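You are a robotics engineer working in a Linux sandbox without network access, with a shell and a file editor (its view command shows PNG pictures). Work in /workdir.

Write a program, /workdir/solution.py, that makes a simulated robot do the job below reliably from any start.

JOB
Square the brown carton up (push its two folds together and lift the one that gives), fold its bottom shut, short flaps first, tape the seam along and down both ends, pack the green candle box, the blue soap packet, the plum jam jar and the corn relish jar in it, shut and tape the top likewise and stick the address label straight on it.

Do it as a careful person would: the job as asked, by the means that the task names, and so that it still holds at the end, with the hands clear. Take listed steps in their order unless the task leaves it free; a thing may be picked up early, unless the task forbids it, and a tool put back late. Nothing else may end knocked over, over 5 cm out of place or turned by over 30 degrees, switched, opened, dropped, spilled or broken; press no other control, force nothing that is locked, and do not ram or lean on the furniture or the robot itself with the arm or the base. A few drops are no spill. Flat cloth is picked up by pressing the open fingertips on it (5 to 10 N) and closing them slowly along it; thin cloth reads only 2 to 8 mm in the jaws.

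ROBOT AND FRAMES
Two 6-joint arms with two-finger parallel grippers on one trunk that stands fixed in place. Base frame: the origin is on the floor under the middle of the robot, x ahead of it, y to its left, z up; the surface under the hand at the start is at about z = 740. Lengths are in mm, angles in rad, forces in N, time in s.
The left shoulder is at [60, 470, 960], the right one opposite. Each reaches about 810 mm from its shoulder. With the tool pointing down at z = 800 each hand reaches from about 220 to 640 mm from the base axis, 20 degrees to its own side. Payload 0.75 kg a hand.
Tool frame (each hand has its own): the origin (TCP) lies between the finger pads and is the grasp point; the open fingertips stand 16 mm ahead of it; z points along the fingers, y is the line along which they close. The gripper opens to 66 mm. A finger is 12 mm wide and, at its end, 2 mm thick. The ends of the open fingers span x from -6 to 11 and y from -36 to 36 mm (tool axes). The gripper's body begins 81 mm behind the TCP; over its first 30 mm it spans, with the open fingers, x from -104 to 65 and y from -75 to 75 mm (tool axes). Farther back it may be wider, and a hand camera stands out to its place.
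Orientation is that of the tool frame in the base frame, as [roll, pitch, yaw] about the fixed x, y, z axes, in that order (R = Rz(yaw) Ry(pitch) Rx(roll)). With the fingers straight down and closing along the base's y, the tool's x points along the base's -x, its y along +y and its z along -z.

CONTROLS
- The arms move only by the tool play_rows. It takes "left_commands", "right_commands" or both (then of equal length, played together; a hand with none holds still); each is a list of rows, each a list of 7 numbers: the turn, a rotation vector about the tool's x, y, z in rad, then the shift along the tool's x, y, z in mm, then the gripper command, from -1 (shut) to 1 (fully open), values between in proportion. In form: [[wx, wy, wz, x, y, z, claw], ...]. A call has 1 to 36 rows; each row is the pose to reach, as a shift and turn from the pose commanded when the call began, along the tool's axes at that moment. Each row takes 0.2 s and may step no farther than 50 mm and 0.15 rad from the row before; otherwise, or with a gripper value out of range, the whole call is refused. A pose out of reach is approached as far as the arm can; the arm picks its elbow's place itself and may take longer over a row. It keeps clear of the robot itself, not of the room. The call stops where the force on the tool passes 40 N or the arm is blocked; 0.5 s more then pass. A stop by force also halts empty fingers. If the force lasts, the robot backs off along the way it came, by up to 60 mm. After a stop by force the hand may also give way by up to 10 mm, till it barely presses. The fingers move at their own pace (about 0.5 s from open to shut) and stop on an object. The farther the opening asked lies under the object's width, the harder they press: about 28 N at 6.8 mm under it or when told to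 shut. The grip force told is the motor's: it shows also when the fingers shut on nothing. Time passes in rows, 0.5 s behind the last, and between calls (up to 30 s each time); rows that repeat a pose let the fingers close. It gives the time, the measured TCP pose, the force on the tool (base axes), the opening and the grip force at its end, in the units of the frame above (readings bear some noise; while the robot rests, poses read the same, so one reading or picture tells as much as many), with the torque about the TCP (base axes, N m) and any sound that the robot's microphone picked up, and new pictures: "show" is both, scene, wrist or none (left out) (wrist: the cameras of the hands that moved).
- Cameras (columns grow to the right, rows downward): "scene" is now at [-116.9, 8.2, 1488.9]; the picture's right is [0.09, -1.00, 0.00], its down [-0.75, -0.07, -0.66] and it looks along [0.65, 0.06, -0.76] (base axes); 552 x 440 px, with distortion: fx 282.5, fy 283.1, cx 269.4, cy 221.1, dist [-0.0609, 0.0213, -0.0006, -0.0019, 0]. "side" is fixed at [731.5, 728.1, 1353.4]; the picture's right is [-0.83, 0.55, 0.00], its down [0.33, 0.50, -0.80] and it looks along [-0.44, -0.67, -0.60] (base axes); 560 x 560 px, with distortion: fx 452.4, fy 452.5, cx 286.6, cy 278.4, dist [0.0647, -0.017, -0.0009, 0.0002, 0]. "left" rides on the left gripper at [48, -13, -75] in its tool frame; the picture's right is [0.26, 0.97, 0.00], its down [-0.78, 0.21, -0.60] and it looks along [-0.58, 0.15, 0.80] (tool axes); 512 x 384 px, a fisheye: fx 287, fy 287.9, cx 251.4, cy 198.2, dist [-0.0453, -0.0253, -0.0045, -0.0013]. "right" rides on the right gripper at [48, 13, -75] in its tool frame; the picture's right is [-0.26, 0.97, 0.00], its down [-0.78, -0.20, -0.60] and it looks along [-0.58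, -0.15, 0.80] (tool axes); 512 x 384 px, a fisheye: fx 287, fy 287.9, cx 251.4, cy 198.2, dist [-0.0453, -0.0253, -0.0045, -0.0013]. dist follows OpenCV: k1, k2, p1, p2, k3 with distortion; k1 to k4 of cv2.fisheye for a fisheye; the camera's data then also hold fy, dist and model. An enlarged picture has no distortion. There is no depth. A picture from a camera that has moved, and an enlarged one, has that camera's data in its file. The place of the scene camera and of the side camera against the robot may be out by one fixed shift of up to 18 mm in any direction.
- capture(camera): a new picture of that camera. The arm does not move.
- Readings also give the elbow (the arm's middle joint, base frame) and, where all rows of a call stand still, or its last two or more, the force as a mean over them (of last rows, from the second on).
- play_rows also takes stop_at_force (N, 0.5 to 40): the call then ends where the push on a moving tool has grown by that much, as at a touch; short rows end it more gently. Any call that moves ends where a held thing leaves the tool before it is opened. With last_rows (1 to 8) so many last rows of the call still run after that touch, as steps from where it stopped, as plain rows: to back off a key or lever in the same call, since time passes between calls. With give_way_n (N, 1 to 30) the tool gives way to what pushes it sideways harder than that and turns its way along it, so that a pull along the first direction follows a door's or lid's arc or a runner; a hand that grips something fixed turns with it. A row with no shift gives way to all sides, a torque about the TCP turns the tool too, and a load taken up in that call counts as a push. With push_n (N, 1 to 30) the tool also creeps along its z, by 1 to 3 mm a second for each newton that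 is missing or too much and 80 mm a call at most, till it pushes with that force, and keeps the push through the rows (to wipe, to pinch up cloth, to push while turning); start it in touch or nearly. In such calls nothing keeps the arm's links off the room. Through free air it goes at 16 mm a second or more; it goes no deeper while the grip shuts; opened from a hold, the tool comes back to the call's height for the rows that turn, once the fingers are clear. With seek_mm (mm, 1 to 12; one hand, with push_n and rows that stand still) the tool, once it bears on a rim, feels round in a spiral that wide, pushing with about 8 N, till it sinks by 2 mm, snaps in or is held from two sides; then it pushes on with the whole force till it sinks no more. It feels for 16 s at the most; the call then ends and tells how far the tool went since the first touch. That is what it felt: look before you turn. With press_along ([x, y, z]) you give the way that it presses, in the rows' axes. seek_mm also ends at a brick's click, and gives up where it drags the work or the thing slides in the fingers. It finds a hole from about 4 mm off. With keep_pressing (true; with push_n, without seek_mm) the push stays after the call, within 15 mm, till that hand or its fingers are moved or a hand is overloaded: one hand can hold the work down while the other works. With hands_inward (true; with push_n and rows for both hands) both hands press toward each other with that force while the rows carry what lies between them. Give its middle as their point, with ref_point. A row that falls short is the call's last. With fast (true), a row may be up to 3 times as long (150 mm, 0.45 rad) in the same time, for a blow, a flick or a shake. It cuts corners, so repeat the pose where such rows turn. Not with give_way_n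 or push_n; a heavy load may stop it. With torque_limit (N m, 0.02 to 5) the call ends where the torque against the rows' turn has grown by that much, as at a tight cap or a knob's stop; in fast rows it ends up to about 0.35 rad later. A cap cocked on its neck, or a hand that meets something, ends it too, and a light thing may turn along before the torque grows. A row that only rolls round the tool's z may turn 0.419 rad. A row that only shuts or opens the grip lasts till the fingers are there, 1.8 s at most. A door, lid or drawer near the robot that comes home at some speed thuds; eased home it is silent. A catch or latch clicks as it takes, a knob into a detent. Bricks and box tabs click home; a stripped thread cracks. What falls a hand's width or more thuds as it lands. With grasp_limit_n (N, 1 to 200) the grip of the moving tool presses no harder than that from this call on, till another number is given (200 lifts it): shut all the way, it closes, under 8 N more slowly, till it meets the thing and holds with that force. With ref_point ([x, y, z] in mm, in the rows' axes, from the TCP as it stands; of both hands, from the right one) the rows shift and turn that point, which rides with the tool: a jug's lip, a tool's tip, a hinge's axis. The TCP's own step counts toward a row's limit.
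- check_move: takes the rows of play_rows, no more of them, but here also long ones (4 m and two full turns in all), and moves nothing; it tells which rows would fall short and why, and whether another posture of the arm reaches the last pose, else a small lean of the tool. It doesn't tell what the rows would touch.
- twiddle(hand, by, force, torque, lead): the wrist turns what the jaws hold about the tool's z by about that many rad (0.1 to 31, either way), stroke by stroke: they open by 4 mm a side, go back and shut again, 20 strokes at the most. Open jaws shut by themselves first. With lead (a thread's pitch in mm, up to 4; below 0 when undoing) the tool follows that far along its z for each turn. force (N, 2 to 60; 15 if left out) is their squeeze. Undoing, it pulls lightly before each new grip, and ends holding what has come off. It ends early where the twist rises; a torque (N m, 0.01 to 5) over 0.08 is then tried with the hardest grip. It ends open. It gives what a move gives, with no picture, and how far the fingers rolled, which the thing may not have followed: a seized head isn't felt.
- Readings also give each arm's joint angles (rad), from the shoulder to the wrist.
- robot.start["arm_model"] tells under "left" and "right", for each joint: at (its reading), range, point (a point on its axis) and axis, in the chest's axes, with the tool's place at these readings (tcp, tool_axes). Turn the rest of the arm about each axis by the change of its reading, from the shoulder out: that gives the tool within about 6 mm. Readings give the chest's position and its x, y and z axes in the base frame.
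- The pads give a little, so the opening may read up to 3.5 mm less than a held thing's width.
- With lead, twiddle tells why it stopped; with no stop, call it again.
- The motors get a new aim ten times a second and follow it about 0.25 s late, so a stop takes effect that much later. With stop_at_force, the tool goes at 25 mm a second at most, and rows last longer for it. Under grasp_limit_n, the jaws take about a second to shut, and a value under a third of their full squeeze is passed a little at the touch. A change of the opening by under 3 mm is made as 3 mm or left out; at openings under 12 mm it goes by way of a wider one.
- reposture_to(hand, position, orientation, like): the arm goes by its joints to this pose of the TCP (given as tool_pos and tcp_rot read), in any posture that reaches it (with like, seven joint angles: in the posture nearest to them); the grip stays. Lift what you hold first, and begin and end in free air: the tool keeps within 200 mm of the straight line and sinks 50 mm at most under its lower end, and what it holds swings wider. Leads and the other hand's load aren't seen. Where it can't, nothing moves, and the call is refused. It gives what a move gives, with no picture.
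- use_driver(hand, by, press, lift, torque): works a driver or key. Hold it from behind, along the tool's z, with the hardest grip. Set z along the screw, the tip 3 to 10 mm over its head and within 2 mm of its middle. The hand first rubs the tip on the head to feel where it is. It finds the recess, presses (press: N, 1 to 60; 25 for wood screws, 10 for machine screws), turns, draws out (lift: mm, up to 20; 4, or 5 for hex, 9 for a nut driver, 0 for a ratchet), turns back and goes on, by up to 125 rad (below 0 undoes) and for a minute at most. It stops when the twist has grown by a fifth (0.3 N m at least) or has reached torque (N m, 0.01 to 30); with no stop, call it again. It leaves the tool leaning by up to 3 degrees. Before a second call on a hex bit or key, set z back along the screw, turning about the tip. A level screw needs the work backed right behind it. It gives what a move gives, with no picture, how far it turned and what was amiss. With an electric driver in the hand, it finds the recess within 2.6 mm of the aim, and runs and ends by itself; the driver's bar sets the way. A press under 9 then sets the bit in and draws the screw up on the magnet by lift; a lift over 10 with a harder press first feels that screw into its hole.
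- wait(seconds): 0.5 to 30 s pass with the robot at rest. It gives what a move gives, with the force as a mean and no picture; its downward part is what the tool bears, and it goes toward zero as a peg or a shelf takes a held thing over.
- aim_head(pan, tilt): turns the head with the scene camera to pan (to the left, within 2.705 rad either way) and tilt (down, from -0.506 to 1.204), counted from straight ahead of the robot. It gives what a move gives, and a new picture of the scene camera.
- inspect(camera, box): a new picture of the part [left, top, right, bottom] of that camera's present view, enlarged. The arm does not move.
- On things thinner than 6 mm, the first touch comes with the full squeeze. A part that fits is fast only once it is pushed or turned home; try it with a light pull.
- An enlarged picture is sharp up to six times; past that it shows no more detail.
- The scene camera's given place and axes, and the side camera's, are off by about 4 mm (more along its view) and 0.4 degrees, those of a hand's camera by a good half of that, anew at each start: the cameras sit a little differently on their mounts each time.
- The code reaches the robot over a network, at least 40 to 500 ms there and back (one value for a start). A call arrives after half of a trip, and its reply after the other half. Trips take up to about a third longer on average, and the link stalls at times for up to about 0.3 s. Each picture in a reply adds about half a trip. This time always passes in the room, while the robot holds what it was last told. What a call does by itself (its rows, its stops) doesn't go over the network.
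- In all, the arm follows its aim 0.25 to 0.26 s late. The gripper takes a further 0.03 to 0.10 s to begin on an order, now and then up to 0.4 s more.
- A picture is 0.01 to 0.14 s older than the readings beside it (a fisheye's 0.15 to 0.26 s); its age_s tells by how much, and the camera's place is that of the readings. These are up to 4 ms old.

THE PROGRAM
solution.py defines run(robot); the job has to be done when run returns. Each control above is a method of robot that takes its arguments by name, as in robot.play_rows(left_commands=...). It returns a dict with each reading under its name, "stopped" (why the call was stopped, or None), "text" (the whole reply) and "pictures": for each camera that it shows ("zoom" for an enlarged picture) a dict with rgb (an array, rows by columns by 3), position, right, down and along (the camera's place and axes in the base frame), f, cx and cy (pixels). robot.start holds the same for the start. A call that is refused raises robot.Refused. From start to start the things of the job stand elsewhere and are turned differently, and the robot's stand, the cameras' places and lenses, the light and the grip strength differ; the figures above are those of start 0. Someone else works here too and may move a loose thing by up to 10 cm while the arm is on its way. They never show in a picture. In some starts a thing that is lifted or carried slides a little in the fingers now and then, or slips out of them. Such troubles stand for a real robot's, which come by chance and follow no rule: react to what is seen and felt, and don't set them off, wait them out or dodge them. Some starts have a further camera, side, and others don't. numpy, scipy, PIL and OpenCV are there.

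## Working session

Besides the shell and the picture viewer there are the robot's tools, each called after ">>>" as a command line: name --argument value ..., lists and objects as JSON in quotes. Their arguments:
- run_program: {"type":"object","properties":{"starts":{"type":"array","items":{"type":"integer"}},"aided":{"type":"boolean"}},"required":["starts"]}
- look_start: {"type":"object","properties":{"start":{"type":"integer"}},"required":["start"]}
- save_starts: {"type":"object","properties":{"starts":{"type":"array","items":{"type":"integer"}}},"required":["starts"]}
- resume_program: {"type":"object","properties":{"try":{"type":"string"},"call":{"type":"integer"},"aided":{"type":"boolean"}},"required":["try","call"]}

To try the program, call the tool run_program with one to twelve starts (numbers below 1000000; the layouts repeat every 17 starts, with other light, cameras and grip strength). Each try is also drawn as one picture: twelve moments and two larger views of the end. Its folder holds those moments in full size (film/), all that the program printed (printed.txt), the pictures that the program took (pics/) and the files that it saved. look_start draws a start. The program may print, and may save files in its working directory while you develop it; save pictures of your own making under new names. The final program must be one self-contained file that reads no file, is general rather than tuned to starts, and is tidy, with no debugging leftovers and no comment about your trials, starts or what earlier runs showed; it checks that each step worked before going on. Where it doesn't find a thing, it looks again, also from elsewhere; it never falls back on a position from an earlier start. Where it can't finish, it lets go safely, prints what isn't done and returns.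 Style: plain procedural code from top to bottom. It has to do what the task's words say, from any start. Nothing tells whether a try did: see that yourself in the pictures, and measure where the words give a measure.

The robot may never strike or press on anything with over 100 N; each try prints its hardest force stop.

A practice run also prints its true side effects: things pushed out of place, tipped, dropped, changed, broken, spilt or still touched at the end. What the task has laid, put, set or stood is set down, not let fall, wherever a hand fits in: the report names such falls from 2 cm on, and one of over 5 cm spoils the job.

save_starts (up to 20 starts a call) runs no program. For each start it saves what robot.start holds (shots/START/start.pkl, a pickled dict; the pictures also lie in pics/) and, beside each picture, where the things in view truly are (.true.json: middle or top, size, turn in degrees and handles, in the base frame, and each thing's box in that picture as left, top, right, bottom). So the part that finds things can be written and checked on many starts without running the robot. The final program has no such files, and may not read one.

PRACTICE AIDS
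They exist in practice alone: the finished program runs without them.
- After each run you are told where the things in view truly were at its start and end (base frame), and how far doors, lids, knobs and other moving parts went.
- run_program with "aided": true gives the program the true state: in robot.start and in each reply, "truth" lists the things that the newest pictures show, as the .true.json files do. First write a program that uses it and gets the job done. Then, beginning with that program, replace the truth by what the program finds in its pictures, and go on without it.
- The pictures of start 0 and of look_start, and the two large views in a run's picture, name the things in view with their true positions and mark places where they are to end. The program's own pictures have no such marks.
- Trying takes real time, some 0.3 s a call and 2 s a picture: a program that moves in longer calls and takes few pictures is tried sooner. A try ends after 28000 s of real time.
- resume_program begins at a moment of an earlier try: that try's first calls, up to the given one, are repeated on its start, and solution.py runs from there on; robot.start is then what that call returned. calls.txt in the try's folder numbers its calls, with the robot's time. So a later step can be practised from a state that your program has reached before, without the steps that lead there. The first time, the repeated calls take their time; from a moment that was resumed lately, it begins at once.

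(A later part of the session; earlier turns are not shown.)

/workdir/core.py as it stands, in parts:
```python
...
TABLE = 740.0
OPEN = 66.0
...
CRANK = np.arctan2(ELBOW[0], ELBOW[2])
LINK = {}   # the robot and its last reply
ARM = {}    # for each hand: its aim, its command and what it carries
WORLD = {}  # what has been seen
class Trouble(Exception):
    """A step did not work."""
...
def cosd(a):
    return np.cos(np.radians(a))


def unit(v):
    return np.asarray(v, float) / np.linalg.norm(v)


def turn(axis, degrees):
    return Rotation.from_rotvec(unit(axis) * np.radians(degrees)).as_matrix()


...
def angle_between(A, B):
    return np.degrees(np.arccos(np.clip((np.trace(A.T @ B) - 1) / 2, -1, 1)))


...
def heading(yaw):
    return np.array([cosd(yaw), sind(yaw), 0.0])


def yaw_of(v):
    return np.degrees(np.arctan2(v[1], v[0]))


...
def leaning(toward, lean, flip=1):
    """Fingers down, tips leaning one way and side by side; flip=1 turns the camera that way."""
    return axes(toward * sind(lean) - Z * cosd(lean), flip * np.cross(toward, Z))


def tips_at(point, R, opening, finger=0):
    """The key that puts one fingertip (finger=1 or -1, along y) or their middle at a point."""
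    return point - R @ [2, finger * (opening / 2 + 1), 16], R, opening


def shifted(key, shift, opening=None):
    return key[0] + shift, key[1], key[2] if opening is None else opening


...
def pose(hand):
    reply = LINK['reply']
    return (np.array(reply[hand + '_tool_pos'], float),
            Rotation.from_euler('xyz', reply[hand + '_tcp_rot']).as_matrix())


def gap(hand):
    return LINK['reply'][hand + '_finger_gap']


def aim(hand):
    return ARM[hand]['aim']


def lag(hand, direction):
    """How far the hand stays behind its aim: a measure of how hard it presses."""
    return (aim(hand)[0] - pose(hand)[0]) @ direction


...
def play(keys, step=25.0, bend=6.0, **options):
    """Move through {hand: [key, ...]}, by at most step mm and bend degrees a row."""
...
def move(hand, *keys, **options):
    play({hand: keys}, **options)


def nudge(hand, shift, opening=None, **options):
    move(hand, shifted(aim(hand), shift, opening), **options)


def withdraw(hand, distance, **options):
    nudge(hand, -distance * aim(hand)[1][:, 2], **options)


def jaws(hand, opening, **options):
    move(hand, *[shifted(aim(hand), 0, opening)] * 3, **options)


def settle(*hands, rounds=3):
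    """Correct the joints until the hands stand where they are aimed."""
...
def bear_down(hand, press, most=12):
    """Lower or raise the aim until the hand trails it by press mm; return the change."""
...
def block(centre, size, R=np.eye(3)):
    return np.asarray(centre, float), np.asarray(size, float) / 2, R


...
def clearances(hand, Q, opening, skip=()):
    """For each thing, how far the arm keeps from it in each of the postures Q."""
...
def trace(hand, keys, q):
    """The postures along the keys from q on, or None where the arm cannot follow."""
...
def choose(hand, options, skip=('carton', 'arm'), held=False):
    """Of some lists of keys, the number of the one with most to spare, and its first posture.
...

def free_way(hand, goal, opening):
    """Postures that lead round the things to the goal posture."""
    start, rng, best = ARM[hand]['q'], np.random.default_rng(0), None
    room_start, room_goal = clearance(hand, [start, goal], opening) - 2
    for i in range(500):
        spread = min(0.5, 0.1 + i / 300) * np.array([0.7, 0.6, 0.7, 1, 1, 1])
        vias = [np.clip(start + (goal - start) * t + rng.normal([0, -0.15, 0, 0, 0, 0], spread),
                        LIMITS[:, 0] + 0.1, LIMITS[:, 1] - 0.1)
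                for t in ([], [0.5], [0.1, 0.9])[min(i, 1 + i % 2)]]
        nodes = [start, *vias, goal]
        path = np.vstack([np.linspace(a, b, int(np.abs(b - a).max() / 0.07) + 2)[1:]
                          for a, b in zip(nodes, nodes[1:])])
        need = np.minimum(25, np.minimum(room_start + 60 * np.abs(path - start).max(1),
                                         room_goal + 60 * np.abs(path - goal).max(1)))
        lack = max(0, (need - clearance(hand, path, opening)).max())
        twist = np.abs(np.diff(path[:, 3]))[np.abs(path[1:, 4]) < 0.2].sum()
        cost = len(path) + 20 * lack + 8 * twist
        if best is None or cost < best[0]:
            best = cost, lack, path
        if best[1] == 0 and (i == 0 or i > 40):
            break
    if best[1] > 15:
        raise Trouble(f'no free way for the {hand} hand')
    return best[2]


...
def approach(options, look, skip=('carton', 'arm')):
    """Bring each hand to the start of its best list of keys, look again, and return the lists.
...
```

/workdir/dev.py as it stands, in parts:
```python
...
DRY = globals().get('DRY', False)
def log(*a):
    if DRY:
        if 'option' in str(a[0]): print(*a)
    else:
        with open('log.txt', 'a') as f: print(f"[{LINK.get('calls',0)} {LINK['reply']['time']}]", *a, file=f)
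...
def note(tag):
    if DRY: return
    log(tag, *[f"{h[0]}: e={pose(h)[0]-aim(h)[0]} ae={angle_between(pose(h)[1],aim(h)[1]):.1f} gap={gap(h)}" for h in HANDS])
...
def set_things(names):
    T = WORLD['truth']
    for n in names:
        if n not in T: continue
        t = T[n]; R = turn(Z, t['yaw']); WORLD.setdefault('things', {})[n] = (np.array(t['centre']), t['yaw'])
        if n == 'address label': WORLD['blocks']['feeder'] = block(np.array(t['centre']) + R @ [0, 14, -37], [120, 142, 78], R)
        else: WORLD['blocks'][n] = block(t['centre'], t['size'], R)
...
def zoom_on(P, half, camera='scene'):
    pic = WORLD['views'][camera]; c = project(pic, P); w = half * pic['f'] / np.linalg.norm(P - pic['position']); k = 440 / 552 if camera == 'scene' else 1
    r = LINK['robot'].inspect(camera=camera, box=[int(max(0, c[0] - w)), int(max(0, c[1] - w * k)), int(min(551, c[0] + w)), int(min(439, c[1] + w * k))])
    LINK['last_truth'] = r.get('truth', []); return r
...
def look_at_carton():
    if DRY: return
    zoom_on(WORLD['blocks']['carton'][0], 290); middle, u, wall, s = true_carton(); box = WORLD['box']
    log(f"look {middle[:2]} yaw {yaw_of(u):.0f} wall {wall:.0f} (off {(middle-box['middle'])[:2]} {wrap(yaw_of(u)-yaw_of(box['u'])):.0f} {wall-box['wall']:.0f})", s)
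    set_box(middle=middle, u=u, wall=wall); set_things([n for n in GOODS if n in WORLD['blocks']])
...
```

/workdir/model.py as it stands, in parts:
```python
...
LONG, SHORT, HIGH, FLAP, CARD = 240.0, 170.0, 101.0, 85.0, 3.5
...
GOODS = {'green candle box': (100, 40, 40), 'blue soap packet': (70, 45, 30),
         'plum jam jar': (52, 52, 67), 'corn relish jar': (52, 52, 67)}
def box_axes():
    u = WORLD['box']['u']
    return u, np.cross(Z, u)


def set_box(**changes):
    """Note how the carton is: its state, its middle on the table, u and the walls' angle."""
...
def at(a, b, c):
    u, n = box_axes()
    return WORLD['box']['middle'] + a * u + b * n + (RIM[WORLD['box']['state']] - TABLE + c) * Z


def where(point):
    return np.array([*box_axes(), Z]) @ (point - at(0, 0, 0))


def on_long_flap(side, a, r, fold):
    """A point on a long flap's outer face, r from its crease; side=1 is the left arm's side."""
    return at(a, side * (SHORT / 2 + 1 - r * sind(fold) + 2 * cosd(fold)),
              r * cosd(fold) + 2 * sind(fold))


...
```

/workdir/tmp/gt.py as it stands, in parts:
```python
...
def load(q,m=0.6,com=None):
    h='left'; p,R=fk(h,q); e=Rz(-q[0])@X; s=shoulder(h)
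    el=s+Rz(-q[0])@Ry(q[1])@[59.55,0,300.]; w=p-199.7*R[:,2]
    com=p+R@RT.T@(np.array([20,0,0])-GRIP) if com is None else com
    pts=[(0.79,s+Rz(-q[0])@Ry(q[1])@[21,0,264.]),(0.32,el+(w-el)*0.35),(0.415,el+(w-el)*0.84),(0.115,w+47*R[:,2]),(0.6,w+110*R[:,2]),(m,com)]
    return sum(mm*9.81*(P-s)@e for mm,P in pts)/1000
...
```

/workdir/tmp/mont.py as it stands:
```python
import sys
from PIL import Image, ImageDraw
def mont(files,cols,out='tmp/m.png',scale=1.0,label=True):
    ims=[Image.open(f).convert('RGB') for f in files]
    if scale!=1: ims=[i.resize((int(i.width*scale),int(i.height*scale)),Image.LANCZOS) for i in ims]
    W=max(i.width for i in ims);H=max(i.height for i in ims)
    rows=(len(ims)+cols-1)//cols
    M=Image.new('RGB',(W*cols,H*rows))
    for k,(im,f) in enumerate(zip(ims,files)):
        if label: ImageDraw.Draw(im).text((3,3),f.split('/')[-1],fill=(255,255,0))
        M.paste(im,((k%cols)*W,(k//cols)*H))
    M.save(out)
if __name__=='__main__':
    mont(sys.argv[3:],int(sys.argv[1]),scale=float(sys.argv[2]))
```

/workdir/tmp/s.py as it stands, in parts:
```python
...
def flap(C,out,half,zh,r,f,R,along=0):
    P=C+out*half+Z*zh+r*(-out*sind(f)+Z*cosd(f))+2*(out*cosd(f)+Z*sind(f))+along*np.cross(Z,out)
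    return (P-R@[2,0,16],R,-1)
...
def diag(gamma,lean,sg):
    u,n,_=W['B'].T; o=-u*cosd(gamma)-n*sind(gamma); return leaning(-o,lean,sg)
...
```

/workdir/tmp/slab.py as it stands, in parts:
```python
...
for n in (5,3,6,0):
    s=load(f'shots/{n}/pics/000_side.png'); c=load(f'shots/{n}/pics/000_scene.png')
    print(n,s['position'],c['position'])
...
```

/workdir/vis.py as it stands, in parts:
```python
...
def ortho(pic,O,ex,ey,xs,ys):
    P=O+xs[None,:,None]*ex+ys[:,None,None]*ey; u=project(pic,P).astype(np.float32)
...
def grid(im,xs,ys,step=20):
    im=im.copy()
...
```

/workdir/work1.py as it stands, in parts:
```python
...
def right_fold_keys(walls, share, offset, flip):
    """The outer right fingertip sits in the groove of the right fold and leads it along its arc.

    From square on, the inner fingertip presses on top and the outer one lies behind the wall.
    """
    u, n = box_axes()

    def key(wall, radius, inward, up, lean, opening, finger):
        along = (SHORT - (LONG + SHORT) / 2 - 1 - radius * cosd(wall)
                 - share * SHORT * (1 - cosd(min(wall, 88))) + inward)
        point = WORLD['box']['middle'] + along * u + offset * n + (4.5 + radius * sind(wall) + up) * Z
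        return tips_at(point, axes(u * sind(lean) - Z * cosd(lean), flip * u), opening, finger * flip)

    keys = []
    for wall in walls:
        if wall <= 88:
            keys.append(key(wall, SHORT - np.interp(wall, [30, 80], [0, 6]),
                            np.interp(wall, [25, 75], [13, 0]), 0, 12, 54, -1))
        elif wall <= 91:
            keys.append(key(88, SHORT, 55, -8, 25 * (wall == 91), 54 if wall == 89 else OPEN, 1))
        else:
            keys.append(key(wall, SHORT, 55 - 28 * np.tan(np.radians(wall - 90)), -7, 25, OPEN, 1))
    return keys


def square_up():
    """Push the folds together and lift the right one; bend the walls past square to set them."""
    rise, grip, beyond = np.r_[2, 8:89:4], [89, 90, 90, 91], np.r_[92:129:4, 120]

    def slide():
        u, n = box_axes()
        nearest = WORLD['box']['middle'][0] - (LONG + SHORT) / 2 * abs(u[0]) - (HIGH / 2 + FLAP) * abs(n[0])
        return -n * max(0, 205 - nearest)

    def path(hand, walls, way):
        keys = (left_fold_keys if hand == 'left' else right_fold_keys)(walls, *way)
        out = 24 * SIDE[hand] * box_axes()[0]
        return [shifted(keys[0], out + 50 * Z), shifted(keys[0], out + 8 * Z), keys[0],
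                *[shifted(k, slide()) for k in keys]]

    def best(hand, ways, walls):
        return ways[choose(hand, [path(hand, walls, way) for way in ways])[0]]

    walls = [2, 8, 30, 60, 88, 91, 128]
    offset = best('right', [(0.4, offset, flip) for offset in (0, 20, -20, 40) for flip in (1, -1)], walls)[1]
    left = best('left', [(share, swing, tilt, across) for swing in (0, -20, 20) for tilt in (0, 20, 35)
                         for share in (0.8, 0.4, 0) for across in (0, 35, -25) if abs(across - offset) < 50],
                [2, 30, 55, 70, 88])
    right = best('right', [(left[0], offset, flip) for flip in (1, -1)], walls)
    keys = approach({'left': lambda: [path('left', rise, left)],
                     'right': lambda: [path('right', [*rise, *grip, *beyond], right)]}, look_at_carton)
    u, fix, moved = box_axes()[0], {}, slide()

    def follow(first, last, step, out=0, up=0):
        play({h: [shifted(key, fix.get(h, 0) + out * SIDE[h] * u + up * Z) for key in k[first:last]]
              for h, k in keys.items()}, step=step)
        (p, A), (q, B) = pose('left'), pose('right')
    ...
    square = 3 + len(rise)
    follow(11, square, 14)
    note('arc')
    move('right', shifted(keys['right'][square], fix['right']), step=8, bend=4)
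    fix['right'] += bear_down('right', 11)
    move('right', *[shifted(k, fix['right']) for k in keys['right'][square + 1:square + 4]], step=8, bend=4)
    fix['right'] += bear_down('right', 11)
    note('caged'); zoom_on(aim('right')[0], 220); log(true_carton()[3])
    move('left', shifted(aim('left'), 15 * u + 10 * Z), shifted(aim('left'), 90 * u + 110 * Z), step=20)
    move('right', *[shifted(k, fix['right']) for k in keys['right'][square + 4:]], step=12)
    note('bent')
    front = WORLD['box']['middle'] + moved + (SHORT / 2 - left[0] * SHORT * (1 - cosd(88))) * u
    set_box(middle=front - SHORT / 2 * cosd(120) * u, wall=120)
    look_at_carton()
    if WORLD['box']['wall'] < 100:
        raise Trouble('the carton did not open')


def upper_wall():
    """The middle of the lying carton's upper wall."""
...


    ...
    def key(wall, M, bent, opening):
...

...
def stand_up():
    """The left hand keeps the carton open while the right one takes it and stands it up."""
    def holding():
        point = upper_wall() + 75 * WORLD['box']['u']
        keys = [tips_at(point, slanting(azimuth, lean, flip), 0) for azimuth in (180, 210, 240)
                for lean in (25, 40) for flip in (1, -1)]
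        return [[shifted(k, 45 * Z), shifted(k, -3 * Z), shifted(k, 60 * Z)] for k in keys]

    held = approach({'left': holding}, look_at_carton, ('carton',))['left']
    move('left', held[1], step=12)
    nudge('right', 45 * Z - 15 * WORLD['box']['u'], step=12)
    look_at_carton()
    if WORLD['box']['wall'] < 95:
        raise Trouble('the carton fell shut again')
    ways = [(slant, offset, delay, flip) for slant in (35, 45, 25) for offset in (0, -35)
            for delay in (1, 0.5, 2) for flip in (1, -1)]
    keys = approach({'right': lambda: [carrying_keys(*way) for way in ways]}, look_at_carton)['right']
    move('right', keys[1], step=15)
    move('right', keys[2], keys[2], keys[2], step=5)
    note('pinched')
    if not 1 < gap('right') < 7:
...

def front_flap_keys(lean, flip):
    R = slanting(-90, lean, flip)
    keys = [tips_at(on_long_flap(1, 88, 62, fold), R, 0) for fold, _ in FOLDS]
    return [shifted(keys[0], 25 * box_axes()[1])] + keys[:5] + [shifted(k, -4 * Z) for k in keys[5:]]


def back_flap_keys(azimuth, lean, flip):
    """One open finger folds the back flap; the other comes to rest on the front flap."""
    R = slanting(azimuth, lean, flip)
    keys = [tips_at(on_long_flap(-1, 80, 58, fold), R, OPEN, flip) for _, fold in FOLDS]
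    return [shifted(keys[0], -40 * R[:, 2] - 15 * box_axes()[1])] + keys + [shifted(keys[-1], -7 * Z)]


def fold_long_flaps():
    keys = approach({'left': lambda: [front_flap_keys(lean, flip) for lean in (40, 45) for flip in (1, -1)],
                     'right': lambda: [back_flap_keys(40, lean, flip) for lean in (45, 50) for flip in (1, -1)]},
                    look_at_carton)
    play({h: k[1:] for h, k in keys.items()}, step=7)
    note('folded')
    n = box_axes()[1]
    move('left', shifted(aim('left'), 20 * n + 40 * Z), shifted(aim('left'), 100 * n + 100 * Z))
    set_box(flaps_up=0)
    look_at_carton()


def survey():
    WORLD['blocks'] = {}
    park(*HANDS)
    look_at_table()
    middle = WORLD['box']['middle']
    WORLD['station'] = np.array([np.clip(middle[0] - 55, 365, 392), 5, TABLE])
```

```bash
cd /workdir && cat old/e13.py; ls runs/061_start3 runs/061_start3/pics | tr '\n' ' '; cut -c1-200 runs/061_start3/printed.txt | tail -30
```

```text
def frame():
    C,u,d,lw=tube(); box_block(C,u); W['O']=C+Z*51; W['O'][2]=927; W['B']=np.column_stack([u,np.cross(Z,u),Z])
def pt(a,b,c): return W['O']+W['B']@[a,b,c]
def where(P): return W['B'].T@(P-W['O'])
def slant(end,lean,roll,sg):
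    u,n,_=W['B'].T
    return axes(-(Z*cosd(roll)+n*sind(roll))*cosd(lean)-end*u*sind(lean),sg*(n*cosd(roll)-Z*sind(roll)))
def diag(gamma,lean,sg):
    u,n,_=W['B'].T; o=-u*cosd(gamma)-n*sind(gamma); return leaning(-o,lean,sg)
def longf(side,a,r,f): return pt(a,side*(86-r*sind(f)+2*cosd(f)),r*cosd(f)+2*sind(f))
def short(end,r,f,lean,w,b=0,out=0): return put(pt(end*(120+out-r*sind(f)+2*cosd(f)),b,-4+r*cosd(f)+2*sind(f)),slant(end,lean,0,-end),w)

def straddle(end,lean,sg,roll=0):
    u,n,_=W['B'].T; z=-(Z*cosd(roll)+n*sind(roll))*cosd(lean)-end*u*sind(lean)
    R=axes(z,sg*end*u); K=[]
    for r,f,w in ((62,25,66),(56,45,66),(50,70,66),(48,90,66),(48,110,66),(47,125,58),(44,140,44),(40,155,26),(38,165,15),(38,170,8),(38,170,8)):
        K.append(put(pt(end*(120-r*sind(f)+2*cosd(f)),0,-4+r*cosd(f)+2*sind(f)),R,w,-sg))
    return K
def crimp(h,end):
    frame()
    k=choose(h,[straddle(end,l,sg,ro) for l in (24,) for ro in (0,10,20,-10) for sg in (1,-1)]); travel(h,k); settle([h])
    play({h:k[1:6]},step=7); show('down',[h]); tube()
    play({h:k[6:]},step=5); show('crimped',[h]); tube()
    return k

def stage_c():
    frame(); u,n,_=W['B'].T
    def rk(gamma,lean,sg):
        R=diag(gamma,lean,sg); return [put(longf(-1,-15,64,0)-n*25,R,0)]+[put(longf(-1,-15,64,f),R,0) for f in (0,20,40,55,70,90)]
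    def lk(lean,sg):
        R=leaning(-n,lean,sg); return [put(longf(1,-15,64,0)+n*25,R,44)]+[put(longf(1,-15,64,f),R,44) for f in (0,20,40,55,70,90)]
    kr=choose('right',[rk(g,l,sg) for l in (45,40,50) for g in (60,50,40) for sg in (1,-1)]); travel('right',kr)
    kl=choose('left',[lk(l,sg) for l in (40,45) for sg in (1,-1)]); travel('left',kl); settle(HANDS)
    play({'left':kl[1:],'right':kr[1:]},step=7); show('down'); tube()
    play({'left':kl[5:2:-1],'right':kr[5:2:-1]},step=12)
    play({'left':[(aim('left')[0]+n*80+Z*80,)],'right':[(aim('right')[0]+Z*40,)]}); frame()
def stage_d():
    def keys(gamma,lean,sg):
        R=diag(gamma,lean,sg); return [put(pt(40,0,c),R,w) for c,w in ((85,66),(50,66),(20,66),(0,66),(-8,66))]
    k=choose('right',[keys(g,l,sg) for l in (50,55) for g in (40,) for sg in (1,-1)]); travel('right',k); settle(['right'])
    play({'right':k[1:]},step=7); show('held'); tube()
def run(robot):
    init(robot)
    go('right',aim('right')[0]-aim('right')[1][:,2]*30)
    k=crimp('right',-1)
    play({'right':k[8:0:-1]},step=8); tube()
    play({h:[(aim(h)[0]-aim(h)[1][:,2]*70,)] for h in HANDS})
    stage_c(); stage_d()
runs/061_start3: calls.txt film film.png pics printed.txt solution.py state.pkl  runs/061_start3/pics: 272_zoom.json 272_zoom.png 273_side.json 273_side.png 274_scene.json 274_scene.png 278_zoom.json 278_zoom.png 289_zoom.json 289_zoom.png 303_zoom.json 303_zoom.png 311_zoom.json 311_zoom.png (105, 8, 50) roller [105.5  -2.7  12.3] lag [ 2.2 -0.3  3.2] gap 22.6 []
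(105, 4, 50) roller [106.   -2.4   8.5] lag [2.8 0.4 3.3] gap 22.2 []
(105, 0, 50) roller [105.4  -3.    5.1] lag [ 2.3 -0.3  3.8] gap 21.8 []
(105, -4, 50) roller [103.8  -3.8   3.6] lag [ 2.3 -0.   5.2] gap 21.8 ['heard: rip']
(118, -2, 50) roller [113.6  -1.4   3.2] lag [-0.8 -0.3  2.7] gap 21.8 []
(135, 4, 45) roller [135.   -0.7   3. ] lag [ 0.1 -0.5 -1.1] gap 21.8 []
(155, 0, 35) roller [155.6   1.   -1.7] lag [ 0.6 -0.  -1.6] gap 21.8 []
(155, -10, 10) roller [154.3  -0.7 -11.7] lag [-0.8 -1.6 -1.7] gap 21.8 []
   hold [ 1.6 -8.9 -3.1] [10.3 -2.   5.2] tilt 87 true roller [145.3  -1.9   0.4]
wall roller [145.3  -1.9   0.4] lag [-0.8 -1.6 -1.7] gap 21.8 []
(140, -12, 10) roller [138.9  -0.9 -15.5] lag [-0.9 -1.2 -4.2] gap 21.8 []
(135, -12, 10) roller [137.2  -1.6 -15. ] lag [ 2.2 -1.1 -3. ] gap 21.8 ['heard: snap, rip']
(130, -12, 10) roller [136.8  -2.5 -16.4] lag [ 6.5  0.1 -3.6] gap 21.8 []
(125, -12, 10) roller [135.3  -2.7 -17.3] lag [ 9.7  0.7 -3.8] gap 21.8 ['heard: rip']
(120, -12, 10) roller [131.5  -3.  -18.3] lag [10.6  0.8 -3.9] gap 22.2 []
(115, -12, 10) roller [127.1  -2.9 -18.9] lag [11.   1.1 -4.1] gap 23.0 []
(115, -22, 10) roller [126.   -3.3 -24.5] lag [9.5 1.  1.5] gap 23.4 ['heard: rip']
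(115, -32, 10) roller [125.6  -3.  -36. ] lag [9.1 1.1 0. ] gap 23.4 []
(115, -42, 10) roller [124.5  -1.9 -47.2] lag [ 7.9  0.6 -0.9] gap 23.8 []
(115, -52, 10) roller [124.4  -3.3 -55.3] lag [ 7.9 -0.6  0.7] gap 23.8 []
(115, -62, 10) roller [124.6  -4.3 -64.9] lag [ 8.1 -1.7  1.1] gap 23.8 []
(115, -72, 10) roller [124.5  -4.1 -75.1] lag [ 8.  -1.   1.1] gap 23.8 []
(115, -82, 10) roller [124.   -3.  -84.9] lag [ 7.5 -0.3  1.3] gap 23.8 []
   hold [  2.2 -11.9 -10.1] [10.  -8.2  8.3] tilt 88 true roller [ 135.     7.8 -106. ]
down roller [124.   -3.  -84.9] lag [ 7.5 -0.3  1.3] gap 23.8 []
(125, -70, 25) roller [123.6   1.  -75.5] lag [-1.2 -0.8 -5.8] gap 23.8 []
(128, -70, 35) roller [127.2   0.1 -74.4] lag [-0.4 -0.7 -4.9] gap 23.8 []
(128, -70, 45) roller [128.9  -1.1 -73.4] lag [ 1.4 -1.1 -3.7] gap 23.8 []
(128, -70, 55) roller [137.9  -4.  -69.1] lag [ 8.7 -1.4  1.4] gap 23.8 []
(160, -70, 55) roller [158.9   0.2 -73.7] lag [-0.1 -1.3 -4.3] gap 23.4 []
```

```bash
cd /workdir && grep -n "def gunR" -A14 lib2.py; grep -n "ROLLER\|^GRIP\|^RT" lib2.py | head; python3 tmp/mont.py 3 0.75 runs/061_start3/pics/{278,289,303,311}_zoom.png runs/061_start3/pics/273_side.png runs/061_start3/pics/274_scene.png; cat shots/3/pics/000_scene.true.json | python3 -c "
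import json,sys
for t in json.load(sys.stdin)['things']:
    if 'flap' not in t['name'] and 'wall' not in t['name']: print({k:v for k,v in t.items() if k!='box'})"
```

```text
187:def gunR(psi,th,rho): return turn(Z,psi)@turn(Y,th)@turn(X,rho)
188-def gun_key(P,G,g=None): return (P+G@(GRIP-ROLLER),G@RT,g)
189-def on_nose(P,G,dz=0):
190-    P=P.copy(); P[2]=740+dz-((HULL-ROLLER)@G.T)[:,2].min(); return gun_key(P,G)
191-def gun_truth(r,tag=''):
192-    t=truth(r).get('red tape gun')
193-    if t is None: print(tag,'no gun'); return
194-    p,R=pose('left'); G=R@RT.T
195-    print(tag,'gun in hand: centre',G.T@(np.array(t['centre'])-p)+GRIP,'handle',G.T@(np.array(t['handles'][0])-p)+GRIP-[-93.3,-17.2,0],t['tilt'],t['foot_top_z'],'gap',gap('left'),'Tq',(G.T@S['r']['left_wrist_torque']).round(2).tolist())
196-TIP=np.array([5,0,16.])
197-def at(P,R,g=None): return (P-R@TIP,R,g)
198-def leaning(d,deg,flip=1):
199-    """Fingers down, their tips leaning toward d by deg; the camera's side faces d (flip=-1: away)."""
200-    return axes_x(-Z*cosd(deg)+d*sind(deg),flip*(d*cosd(deg)+Z*sind(deg)))
201-def swing2(goals,**kw):
184:ROLLER=np.array([141,-50.5,0.]); GRIP=np.array([-55,-17,-4.]); RT=turn(Y,14)@np.diag([1.,-1,-1])
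186:HULL=np.vstack([ROLLER+12*_c+[0,0,z] for z in (-28,26)]+[[32,8,z]+54*_c for z in (-24,24)]+[[[-35,-35,-29],[-35,10,-29]]])
188:def gun_key(P,G,g=None): return (P+G@(GRIP-ROLLER),G@RT,g)
190:    P=P.copy(); P[2]=740+dz-((HULL-ROLLER)@G.T)[:,2].min(); return gun_key(P,G)
{'name': 'brown carton', 'centre': [415.0, 5.0, 742.0], 'size': [240.0, 101.0, 4.0], 'yaw': -90.0, 'tilt': 0, 'foot_top_z': [740.0, 743.0]}
{'name': 'green candle box', 'centre': [415.0, 325.0, 760.0], 'size': [100.0, 40.0, 40.0], 'yaw': 98.0, 'tilt': 0, 'foot_top_z': [740.0, 780.0]}
{'name': 'brown carton inside', 'top': [370.0, 5.0, 828.0], 'size': [228.0, 158.0], 'yaw': -90.0}
{'name': 'blue soap packet', 'centre': [410.0, 198.0, 755.0], 'size': [70.0, 45.0, 30.0], 'yaw': -4.0, 'tilt': 0, 'foot_top_z': [740.0, 770.0]}
{'name': 'plum jam jar', 'centre': [311.0, 368.0, 773.0], 'size': [52.0, 52.0, 67.0], 'yaw': 159.0, 'tilt': 0, 'foot_top_z': [740.0, 807.0]}
{'name': 'corn relish jar', 'centre': [305.0, 205.0, 773.0], 'size': [52.0, 52.0, 67.0], 'yaw': -90.0, 'tilt': 0, 'foot_top_z': [740.0, 807.0]}
{'name': 'address label', 'centre': [495.0, -400.0, 815.0], 'size': [76.0, 114.0, 0.0], 'yaw': -90.0, 'tilt': 0, 'foot_top_z': [814.0, 816.0]}
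{'name': 'red tape gun', 'centre': [550.0, 306.0, 769.0], 'size': [307.0, 125.0, 58.0], 'yaw': -82.0, 'tilt': 0, 'foot_top_z': [740.0, 798.0], 'handles': [[520.0, 396.0, 769.0]]}
```

View /workdir/tmp/m.png

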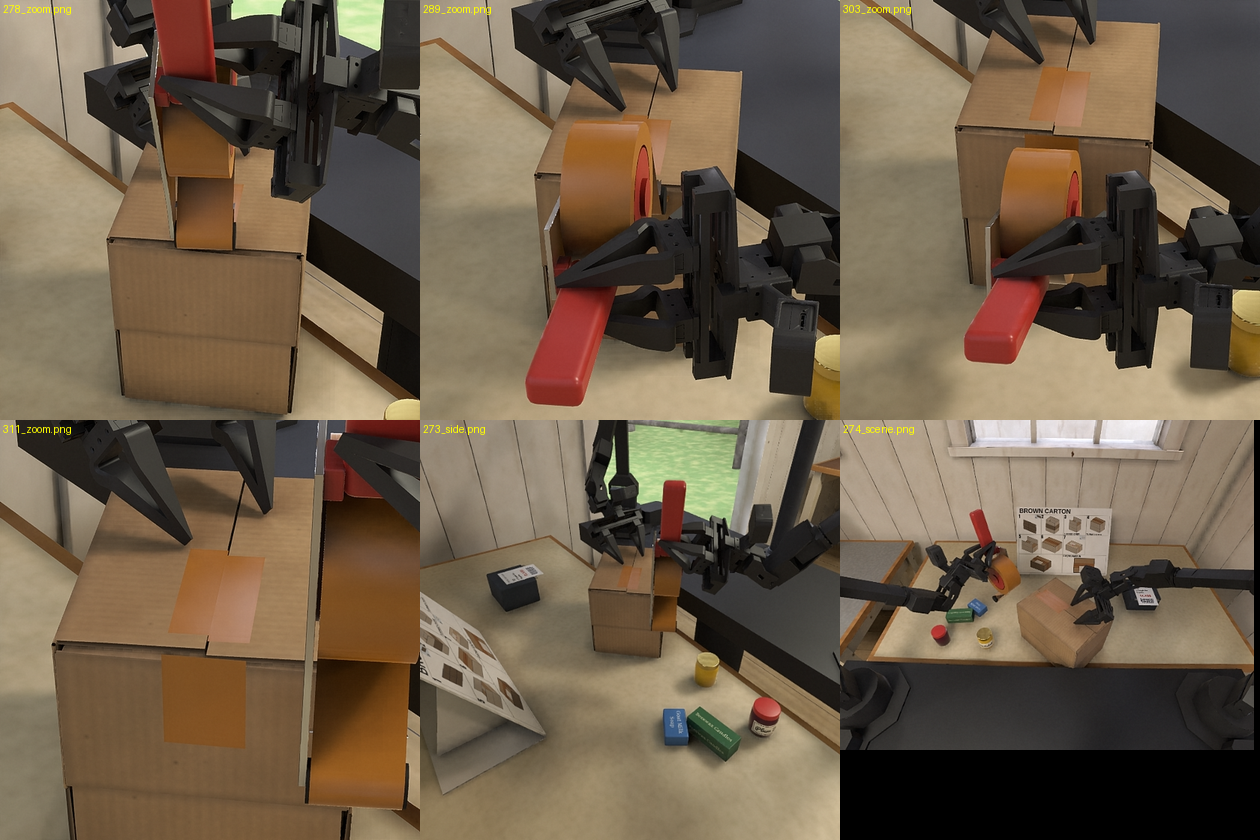

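```bash
cd /workdir && export OMP_NUM_THREADS=1 && cat > tmp/leaf.py <<'E'
import sys; sys.path.insert(0,'.')
from vis import *
ims=[]
for n in (0,4,5,6,11,14,15,16,3):
    c=load(f'shots/{n}/pics/000_scene.png')
    ys=np.arange(420,-380,-2.); xs=np.arange(860,360,-2.)
    b=ortho(c,np.array([0,0,740.]),np.array([0,1.,0]),np.array([1.,0,0]),ys,xs); b=grid(b,ys,xs,100); cv2.putText(b,str(n),(180,240),0,0.8,(255,0,0),2); ims.append(b)
Image.fromarray(np.vstack([np.hstack(ims[i:i+3]) for i in (0,3,6)])).save('tmp/m.png')
E
python3 tmp/leaf.py
```

```text
(no output)
```

View /workdir/tmp/m.png

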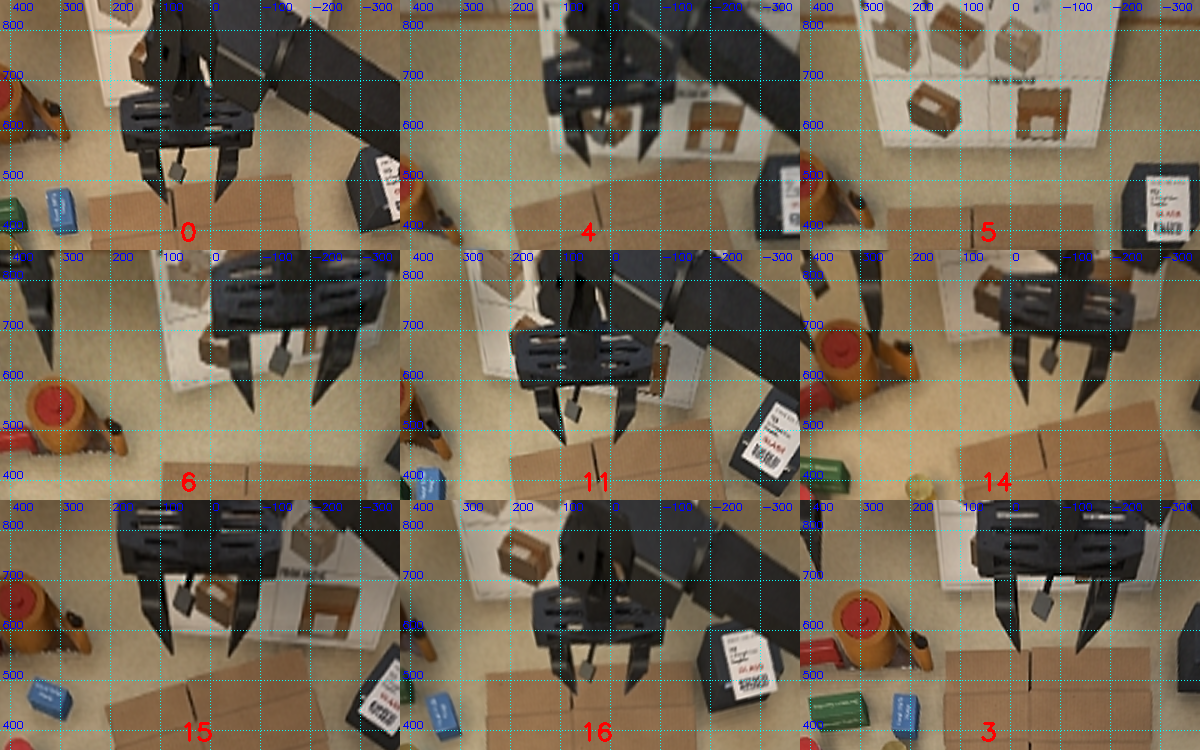

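```bash
cd /workdir && export OMP_NUM_THREADS=1 && python3 - <<'E'
s=open('work1.py').read()
s=s.replace("keys.append(key(wall, SHORT, 55 - 28 * np.tan(np.radians(wall - 90)), -7, 25, OPEN, 1))",
"""keys.append(key(wall, SHORT, 55 - 28 * np.tan(np.radians(wall - 90)),
                            np.interp(wall, [100, 125], [-8, -2]), 25, OPEN, 1))""")
s=s.replace("np.r_[92:129:4, 120]","np.r_[92:129:4, 124:99:-4]")
s=s.replace("shifted(aim('left'), 90 * u + 110 * Z), step=20)","shifted(aim('left'), 70 * u + 110 * Z),\n         shifted(aim('left'), 150 * u + 240 * Z), step=30)")
s=s.replace("cosd(120) * u, wall=120)","cosd(100) * u, wall=100)").replace("""['wall'] < 100:
        raise Trouble('the carton did not open')""","""['wall'] < 80:
        raise Trouble('the carton did not open')""").replace("['wall'] < 95:","['wall'] < 75:")
s=s.replace("point = upper_wall() + 75 * WORLD['box']['u']","point = upper_wall() + 55 * WORLD['box']['u']")
s=s.replace("""    move('left', held[1], step=12)
""","""    move('left', held[1], step=12)
    bear_down('left', 6)
""")
s=s.replace('''    walls = [2, 8, 30, 60, 88, 91, 128]
    offset = best('right', [(0.4, offset, flip) for offset in (0, 20, -20, 40) for flip in (1, -1)], walls)[1]
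''','''    walls = [2, 8, 30, 60, 88, 91, 128]
    rights = [(0.4, offset, flip) for offset in (0, 20, -20, 40) for flip in (1, -1)]
    if room_along('right', path('right', walls, best('right', rights, walls)), 'feeder') < 8:
        push_off_feeder()
    offset = best('right', rights, walls)[1]
''')
s=s.replace('''def square_up():''','''def push_off_feeder():
    """Slide the flat carton away from the label feeder, to make room for the right hand."""
    def keys(offset, lean):
        u, n = box_axes()
        R = leaning(u, lean)
        fold = WORLD['box']['middle'] - (LONG + SHORT) / 2 * u + offset * n + 3 * Z - R @ [11, 0, 16]
        return [(fold + along * u + up * Z, R, 0) for along, up in ((30, 110), (-6, 45), (-12, 0), (55, 0), (45, 60))]

    way = approach({'right': lambda: [keys(offset, lean) for offset in (20, 40, 70, 100) for lean in (0, -12)]},
                   look_at_carton)['right']
    move('right', *way[1:], step=10)
    set_box(middle=WORLD['box']['middle'] + 50 * WORLD['box']['u'])
    look_at_carton()


def square_up():''')
a=s.index('FOLDS = '); b=s.index('def survey')
s=s[:a]+'''def front_flap_keys(lean, flip):
    R = slanting(-90, lean, flip)
    keys = [tips_at(on_long_flap(1, 88, 60, fold), R, 0) for fold in range(0, 91, 15)]
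    return [shifted(keys[0], 25 * box_axes()[1]), *keys, shifted(keys[-1], -5 * Z)]


def back_flap_keys(lean, flip):
    """The shut fingers fold the back flap; then one of them reaches over to the front flap."""
    R = slanting(40, lean, flip)
    keys = [tips_at(on_long_flap(-1, 80, 60, fold), R, 0) for fold in range(0, 91, 15)]
    point, raised = on_long_flap(-1, 80, 60, 90) - 6 * Z, turn(turn(Z, 40) @ box_axes()[0], 12) @ R
    return [shifted(keys[0], -25 * box_axes()[1]), *keys, shifted(keys[-1], -5 * Z),
            tips_at(point, raised, 0, flip), *[tips_at(point, raised, w, flip) for w in (22, 44, OPEN)],
            tips_at(point - 4 * Z, R, OPEN, flip)]


def fold_long_flaps():
    keys = approach({'left': lambda: [front_flap_keys(lean, flip) for lean in (40, 45) for flip in (1, -1)],
                     'right': lambda: [back_flap_keys(lean, flip) for lean in (45, 50) for flip in (1, -1)]},
                    look_at_carton)
    count = len(keys['left'])
    play({h: k[1:count] for h, k in keys.items()}, step=7)
    note('folded'); look_at_carton()
    move('right', *keys['right'][count:], step=7, bend=4)
    bear_down('right', 13)
    note('holding')
    n = box_axes()[1]
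    move('left', shifted(aim('left'), 20 * n + 40 * Z), shifted(aim('left'), 100 * n + 100 * Z))
    set_box(flaps_up=0)
    look_at_carton()


'''+s[b:]
s=s.replace('''    WORLD['station'] = np''','''    foot, slope = max(545, middle[0] + 200), turn(Y, -38)
    WORLD['blocks']['leaflet'] = block([foot, -30, TABLE] + slope @ [150, 0, -50], [300, 580, 100], slope)
    WORLD['station'] = np''')
open('work1.py','w').write(s)
s=open('core.py').read()
s=s.replace('''def free_way(''','''def room_along(hand, keys, thing):
    """How far the arm keeps from a thing along the keys."""
    Q = trace(hand, keys, choose(hand, [keys])[1])
    return clearances(hand, Q, max(k[2] for k in keys))[thing].min()


def free_way(''')
open('core.py','w').write(s)
E
cat > work2.py <<'E'


# ------------------------------------------------------------------- taping
# Gun axes: x runs from the handle to the nose, y toward the roll, z up while it lies.

ROLLER = np.array([141, -50.5, 0])
GRIP = np.array([-55, -17, -4.0])
GUN_IN_HAND = (turn(Y, 14) @ np.diag([1.0, -1, -1])).T
GUN_BALLS = np.array([(141, -50, -14, 14), (141, -50, 14, 14), (110, -35, 0, 30), (32, 8, 0, 58),
                      (-35, -15, -5, 26), (-90, -17, 0, 16), (-140, -17, 0, 16)], float)
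GUN_HULL = np.array([centre + radius * heading(yaw) + z * Z for yaw in range(0, 360, 15)
                     for centre, radius, zs in ((ROLLER, 12, (-28, 26)), ([32, 8, 0], 54, (-24, 24))) for z in zs]
                    + [(-35, -35, -29), (-35, 10, -29)])


def gun_axes(yaw, dip, roll):
    return turn(Z, yaw) @ turn(Y, dip) @ turn(X, roll)


def gun_key(roller, G):
    """The key that brings the held gun's roller to a point and its axes to G."""
    offset, held = WORLD['hold']
    R = G @ held.T
    return roller - R @ offset, R, 0


def taping_key(a, b, c, dip):
    return gun_key(at(a, b, c), gun_axes(yaw_of(-WORLD['box']['u']), dip, 90))


def raising_keys():
    """The gun is too heavy to lift lying flat, so it is turned upright with its nose on the table."""
    centre, yaw = WORLD['things']['red tape gun']
    lying = gun_axes(yaw, 0, 0)
    keys = []
    for dip, roll, swing in ((0, 0, 0), (10, 0, 0), (25, 10, 0), (40, 30, -5), (55, 50, -14), (70, 70, -25),
                             (80, 90, -35)):
        G = gun_axes(yaw + swing, dip, roll)
        nose = centre + lying @ (ROLLER + 0.7 * (1 - cosd(dip)) * (GRIP - ROLLER))
        nose[2] = TABLE - ((GUN_HULL - ROLLER) @ G.T)[:, 2].min()
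        keys.append(gun_key(nose, G))
    return keys + [shifted(keys[-1], 60 * Z), gun_key(nose + 180 * Z, gun_axes(yaw - 45, 82, 90))]


def take_gun():
    WORLD['hold'] = GUN_IN_HAND @ (ROLLER - GRIP), GUN_IN_HAND

    def options():
        keys = raising_keys()
        return [[shifted(keys[0], 60 * Z, 54), shifted(keys[0], 0, 54), *keys, taping_key(0, 150, 60, 85),
                 taping_key(-160, 0, 0, 92), taping_key(150, 0, -60, 20)]]

    keys = approach({'left': options}, look_at_gun, ('carton', 'arm', 'red tape gun'))['left']
    move('left', keys[1], step=15)
    jaws('left', 0)
    if not 15 < gap('left') < 28:
        raise Trouble('the handle is not between the fingers')
    ARM['left']['load'] = np.c_[(GUN_BALLS[:, :3] - GRIP) @ GUN_IN_HAND.T, GUN_BALLS[:, 3]]
    WORLD['gun block'] = WORLD['blocks'].pop('red tape gun')
    move('left', *keys[3:9], step=15, bend=4.5)
    move('left', *keys[9:11], step=25, bend=4.5)
    note('gun up')


def roll(*places, step=8):
    keys = [taping_key(*place) for place in places]
    check('left', keys)
    LINK['heard'] = ''
    move('left', *keys, step=step, bend=4.5)
    log('   roller', where(pose('left')[0] + pose('left')[1] @ WORLD['hold'][0]), 'lag', [round(lag('left', d)) for d in (*box_axes(), Z)], gap('left'), LINK['heard'])


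def aim_gun(*place):
    """Bring the roller to a place in free air, and put right how the gun is seen to hang there."""
    for _ in range(3):
        move('left', taping_key(*place), step=15, bend=4.5)
        settle('left')
        before = WORLD['hold']
        look_at_held_gun()
        if np.linalg.norm(WORLD['hold'][0] - before[0]) < 4 and angle_between(WORLD['hold'][1], before[1]) < 3:
            return


def tape_seam():
    roll((40, 170, 50, 85), (-120, 120, 50, 92), (-165, 20, 25, 95), step=25)
    aim_gun(-165, 0, -20, 95)
    roll((-150, 0, -62, 95), (-135, 0, -62, 95))
    roll((-126, 0, -62, 95), step=4); see_roller()
    roll((-126, 0, -40, 95), step=5)
    roll((-126, 0, -20, 95), step=5)
    roll((-126, 0, -5, 95), step=5)
    roll((-150, 0, 0, 92), (-145, 0, 35, 88)); see_roller()
    aim_gun(-114, 0, 35, 85)
    roll((-114, 0, 14, 85), (-114, 0, -2, 85), step=5)
    roll((-80, 0, -2, 82)); see_roller()
    u, n = box_axes()
    move('right', shifted(aim('right'), 35 * Z), shifted(aim('right'), 60 * Z - 150 * n), step=20)
    roll((0, 0, -2, 80))
    roll((100, 0, -2, 78))
    roll((118, 0, -2, 78), step=5); see_roller()
    look_at_carton()
    keys = approach({'right': lambda: [[tips_at(at(-165, 0, 20), R, 56), tips_at(at(-140, 0, -22), R, 56),
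                                        tips_at(at(-122, 0, -22), R, 56)]
                                       for R in (slanting(0, lean, flip) for lean in (50, 40) for flip in (-1, 1))]},
                    look_at_carton)['right']
    move('right', *keys[1:], step=10)
    roll((118, 0, 30, 70), (160, 0, 25, 45), step=12)
    aim_gun(160, 0, -8, 18)
    roll((138, 0, -8, 18))
    roll((124, 0, -8, 18), step=4)
    roll((124, 0, -40, 18), step=5)
    roll((124, 0, -66, 18), step=5); see_roller()
    roll((131, 0, -66, 35), (131, 0, -66, 45), (131, 0, -66, 55), step=5)
    roll((170, 0, -60, 55), (165, 30, 50, 70), step=15); see_roller(at(120, 0, -20))
    withdraw('right', 60)


def put_gun_back():
    keys = raising_keys()[::-1]
    check('left', keys[:1])
    move('left', *keys[:2], step=25, bend=4.5)
    settle('left')
    look_at_held_gun()
    keys = raising_keys()[::-1]
    move('left', *keys[2:], step=12, bend=4.5)
    ARM['left']['load'] = None
    jaws('left', 54)
    nudge('left', 80 * Z)
    WORLD['blocks']['red tape gun'] = WORLD['gun block']
    look_at_gun()
E
cat >> dev.py <<'E'
def check(hand, keys):
    Q = trace(hand, [aim(hand), *keys], ARM[hand]['q'])
    if Q is None: return
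    c = clearances(hand, Q, 22, ('carton',)); c = {n: round(v.min()) for n, v in c.items() if v.min() < 10 and (n != 'stand' or v.min() < -12)}
    m = min(map(joint_margin, Q)); b = np.abs(Q[:, 4]).min()
    if c or m < 0.1 or b < 0.15 or Q[:,2].min()-CRANK < 0.35: log(f"   {LINK.get('stage')} option: check {where(keys[-1][0]+keys[-1][1]@WORLD['hold'][0]).round()} margin {m:.2f} q4 {b:.2f} elbow {Q[:,2].min()-CRANK:.2f}", c)
def gun_seen(P):
    for cam in ('scene', 'side'):
        t = {t['name']: t for t in zoom_on(P, 230, cam).get('truth', [])}.get('red tape gun')
        if t: return t
    log('no gun in truth')
def look_at_gun():
    if DRY: return
    old = WORLD['things'].get('red tape gun', (np.array([550, 380, 769.]),))[0]; t = gun_seen(old); set_things(['red tape gun', *[n for n in GOODS if n in WORLD['blocks']]]); log('gun', t and (t['centre'], t['yaw'], t['tilt']))
def look_at_held_gun():
    if DRY: return
    p, R = pose('left'); offset, held = WORLD['hold']; t = gun_seen(p + R @ (offset - held @ ROLLER))
    if not t: return
    G = R @ GUN_IN_HAND; v = unit(G.T @ (np.array(t['handles'][0]) - t['centre'])); w = np.cross(unit([-93.3, -17.2, 0]), v)
    G = G @ Rotation.from_rotvec(w).as_matrix(); roller = np.array(t['centre']) + G @ ROLLER
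    WORLD['hold'] = R.T @ (roller - p), R.T @ G; log('   held', np.degrees(w), 'roller', where(roller), 'was', where(p + R @ offset))
def see_roller(P=None):
    if not DRY: zoom_on(pose('left')[0] + pose('left')[1] @ WORLD['hold'][0] if P is None else P, 130, 'scene' if P is None and where(pose('left')[0])[0] < 100 else 'side')
E
printf 'survey\nsquare_up\nstand_up\nfold_bottom_short_flaps\nfold_long_flaps\ntake_gun\ntape_seam\nput_gun_back\n' > stages.txt
python3 dry.py 2>&1 | grep -v "square_up" | cut -c1-200 | head -90
```

```text
--- 0: 73 calls 188.9 s, cpu 2
TROUBLE in take_gun the handle is not between the fingers ['take_gun:928']
--- 1: 70 calls 185.1 s, cpu 2
TROUBLE in take_gun the handle is not between the fingers ['take_gun:928']
--- 2: 70 calls 189.7 s, cpu 3
   take_gun left option 0/1 margin 0.09 q4 0.69 elbow 0.81 {}
TROUBLE in take_gun the handle is not between the fingers ['take_gun:928']
--- 3: 70 calls 188.7 s, cpu 2
   take_gun left option 0/1 margin 0.09 q4 0.70 elbow 1.09 {}
TROUBLE in take_gun the handle is not between the fingers ['take_gun:928']
--- 4: 78 calls 210.5 s, cpu 2
TROUBLE in take_gun the handle is not between the fingers ['take_gun:928']
--- 5: 73 calls 183.7 s, cpu 3
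   take_gun left option 0/1 margin 0.01 q4 0.69 elbow 1.47 {}
TROUBLE in take_gun the handle is not between the fingers ['take_gun:928']
--- 6: 74 calls 192.7 s, cpu 2
TROUBLE in take_gun the handle is not between the fingers ['take_gun:928']
--- 7: 70 calls 188.7 s, cpu 2
TROUBLE in take_gun the handle is not between the fingers ['take_gun:928']
--- 8: 65 calls 170.9 s, cpu 2
TROUBLE in take_gun the left hand cannot reach [630. 362. 825.] ['take_gun:924', 'approach:463', 'choose:1035', 'choose:402']
--- 9: 70 calls 190.5 s, cpu 2
   take_gun left option 0/1 margin 0.06 q4 0.69 elbow 0.43 {}
TROUBLE in take_gun the handle is not between the fingers ['take_gun:928']
--- 10: 73 calls 203.9 s, cpu 2
   take_gun left option 0/1 margin 0.10 q4 0.68 elbow 0.51 {}
TROUBLE in take_gun the handle is not between the fingers ['take_gun:928']
--- 11: 25 calls 56.7 s, cpu 1
--- 12: 70 calls 185.1 s, cpu 2
TROUBLE in take_gun the handle is not between the fingers ['take_gun:928']
--- 13: 69 calls 184.9 s, cpu 2
TROUBLE in take_gun the handle is not between the fingers ['take_gun:928']
--- 14: 76 calls 206.3 s, cpu 3
   take_gun left option 0/1 margin 0.06 q4 0.70 elbow 1.04 {}
TROUBLE in take_gun the handle is not between the fingers ['take_gun:928']
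--- 15: 75 calls 195.5 s, cpu 2
TROUBLE in take_gun the handle is not between the fingers ['take_gun:928']
--- 16: 69 calls 183.9 s, cpu 2
TROUBLE in take_gun the handle is not between the fingers ['take_gun:928']
```

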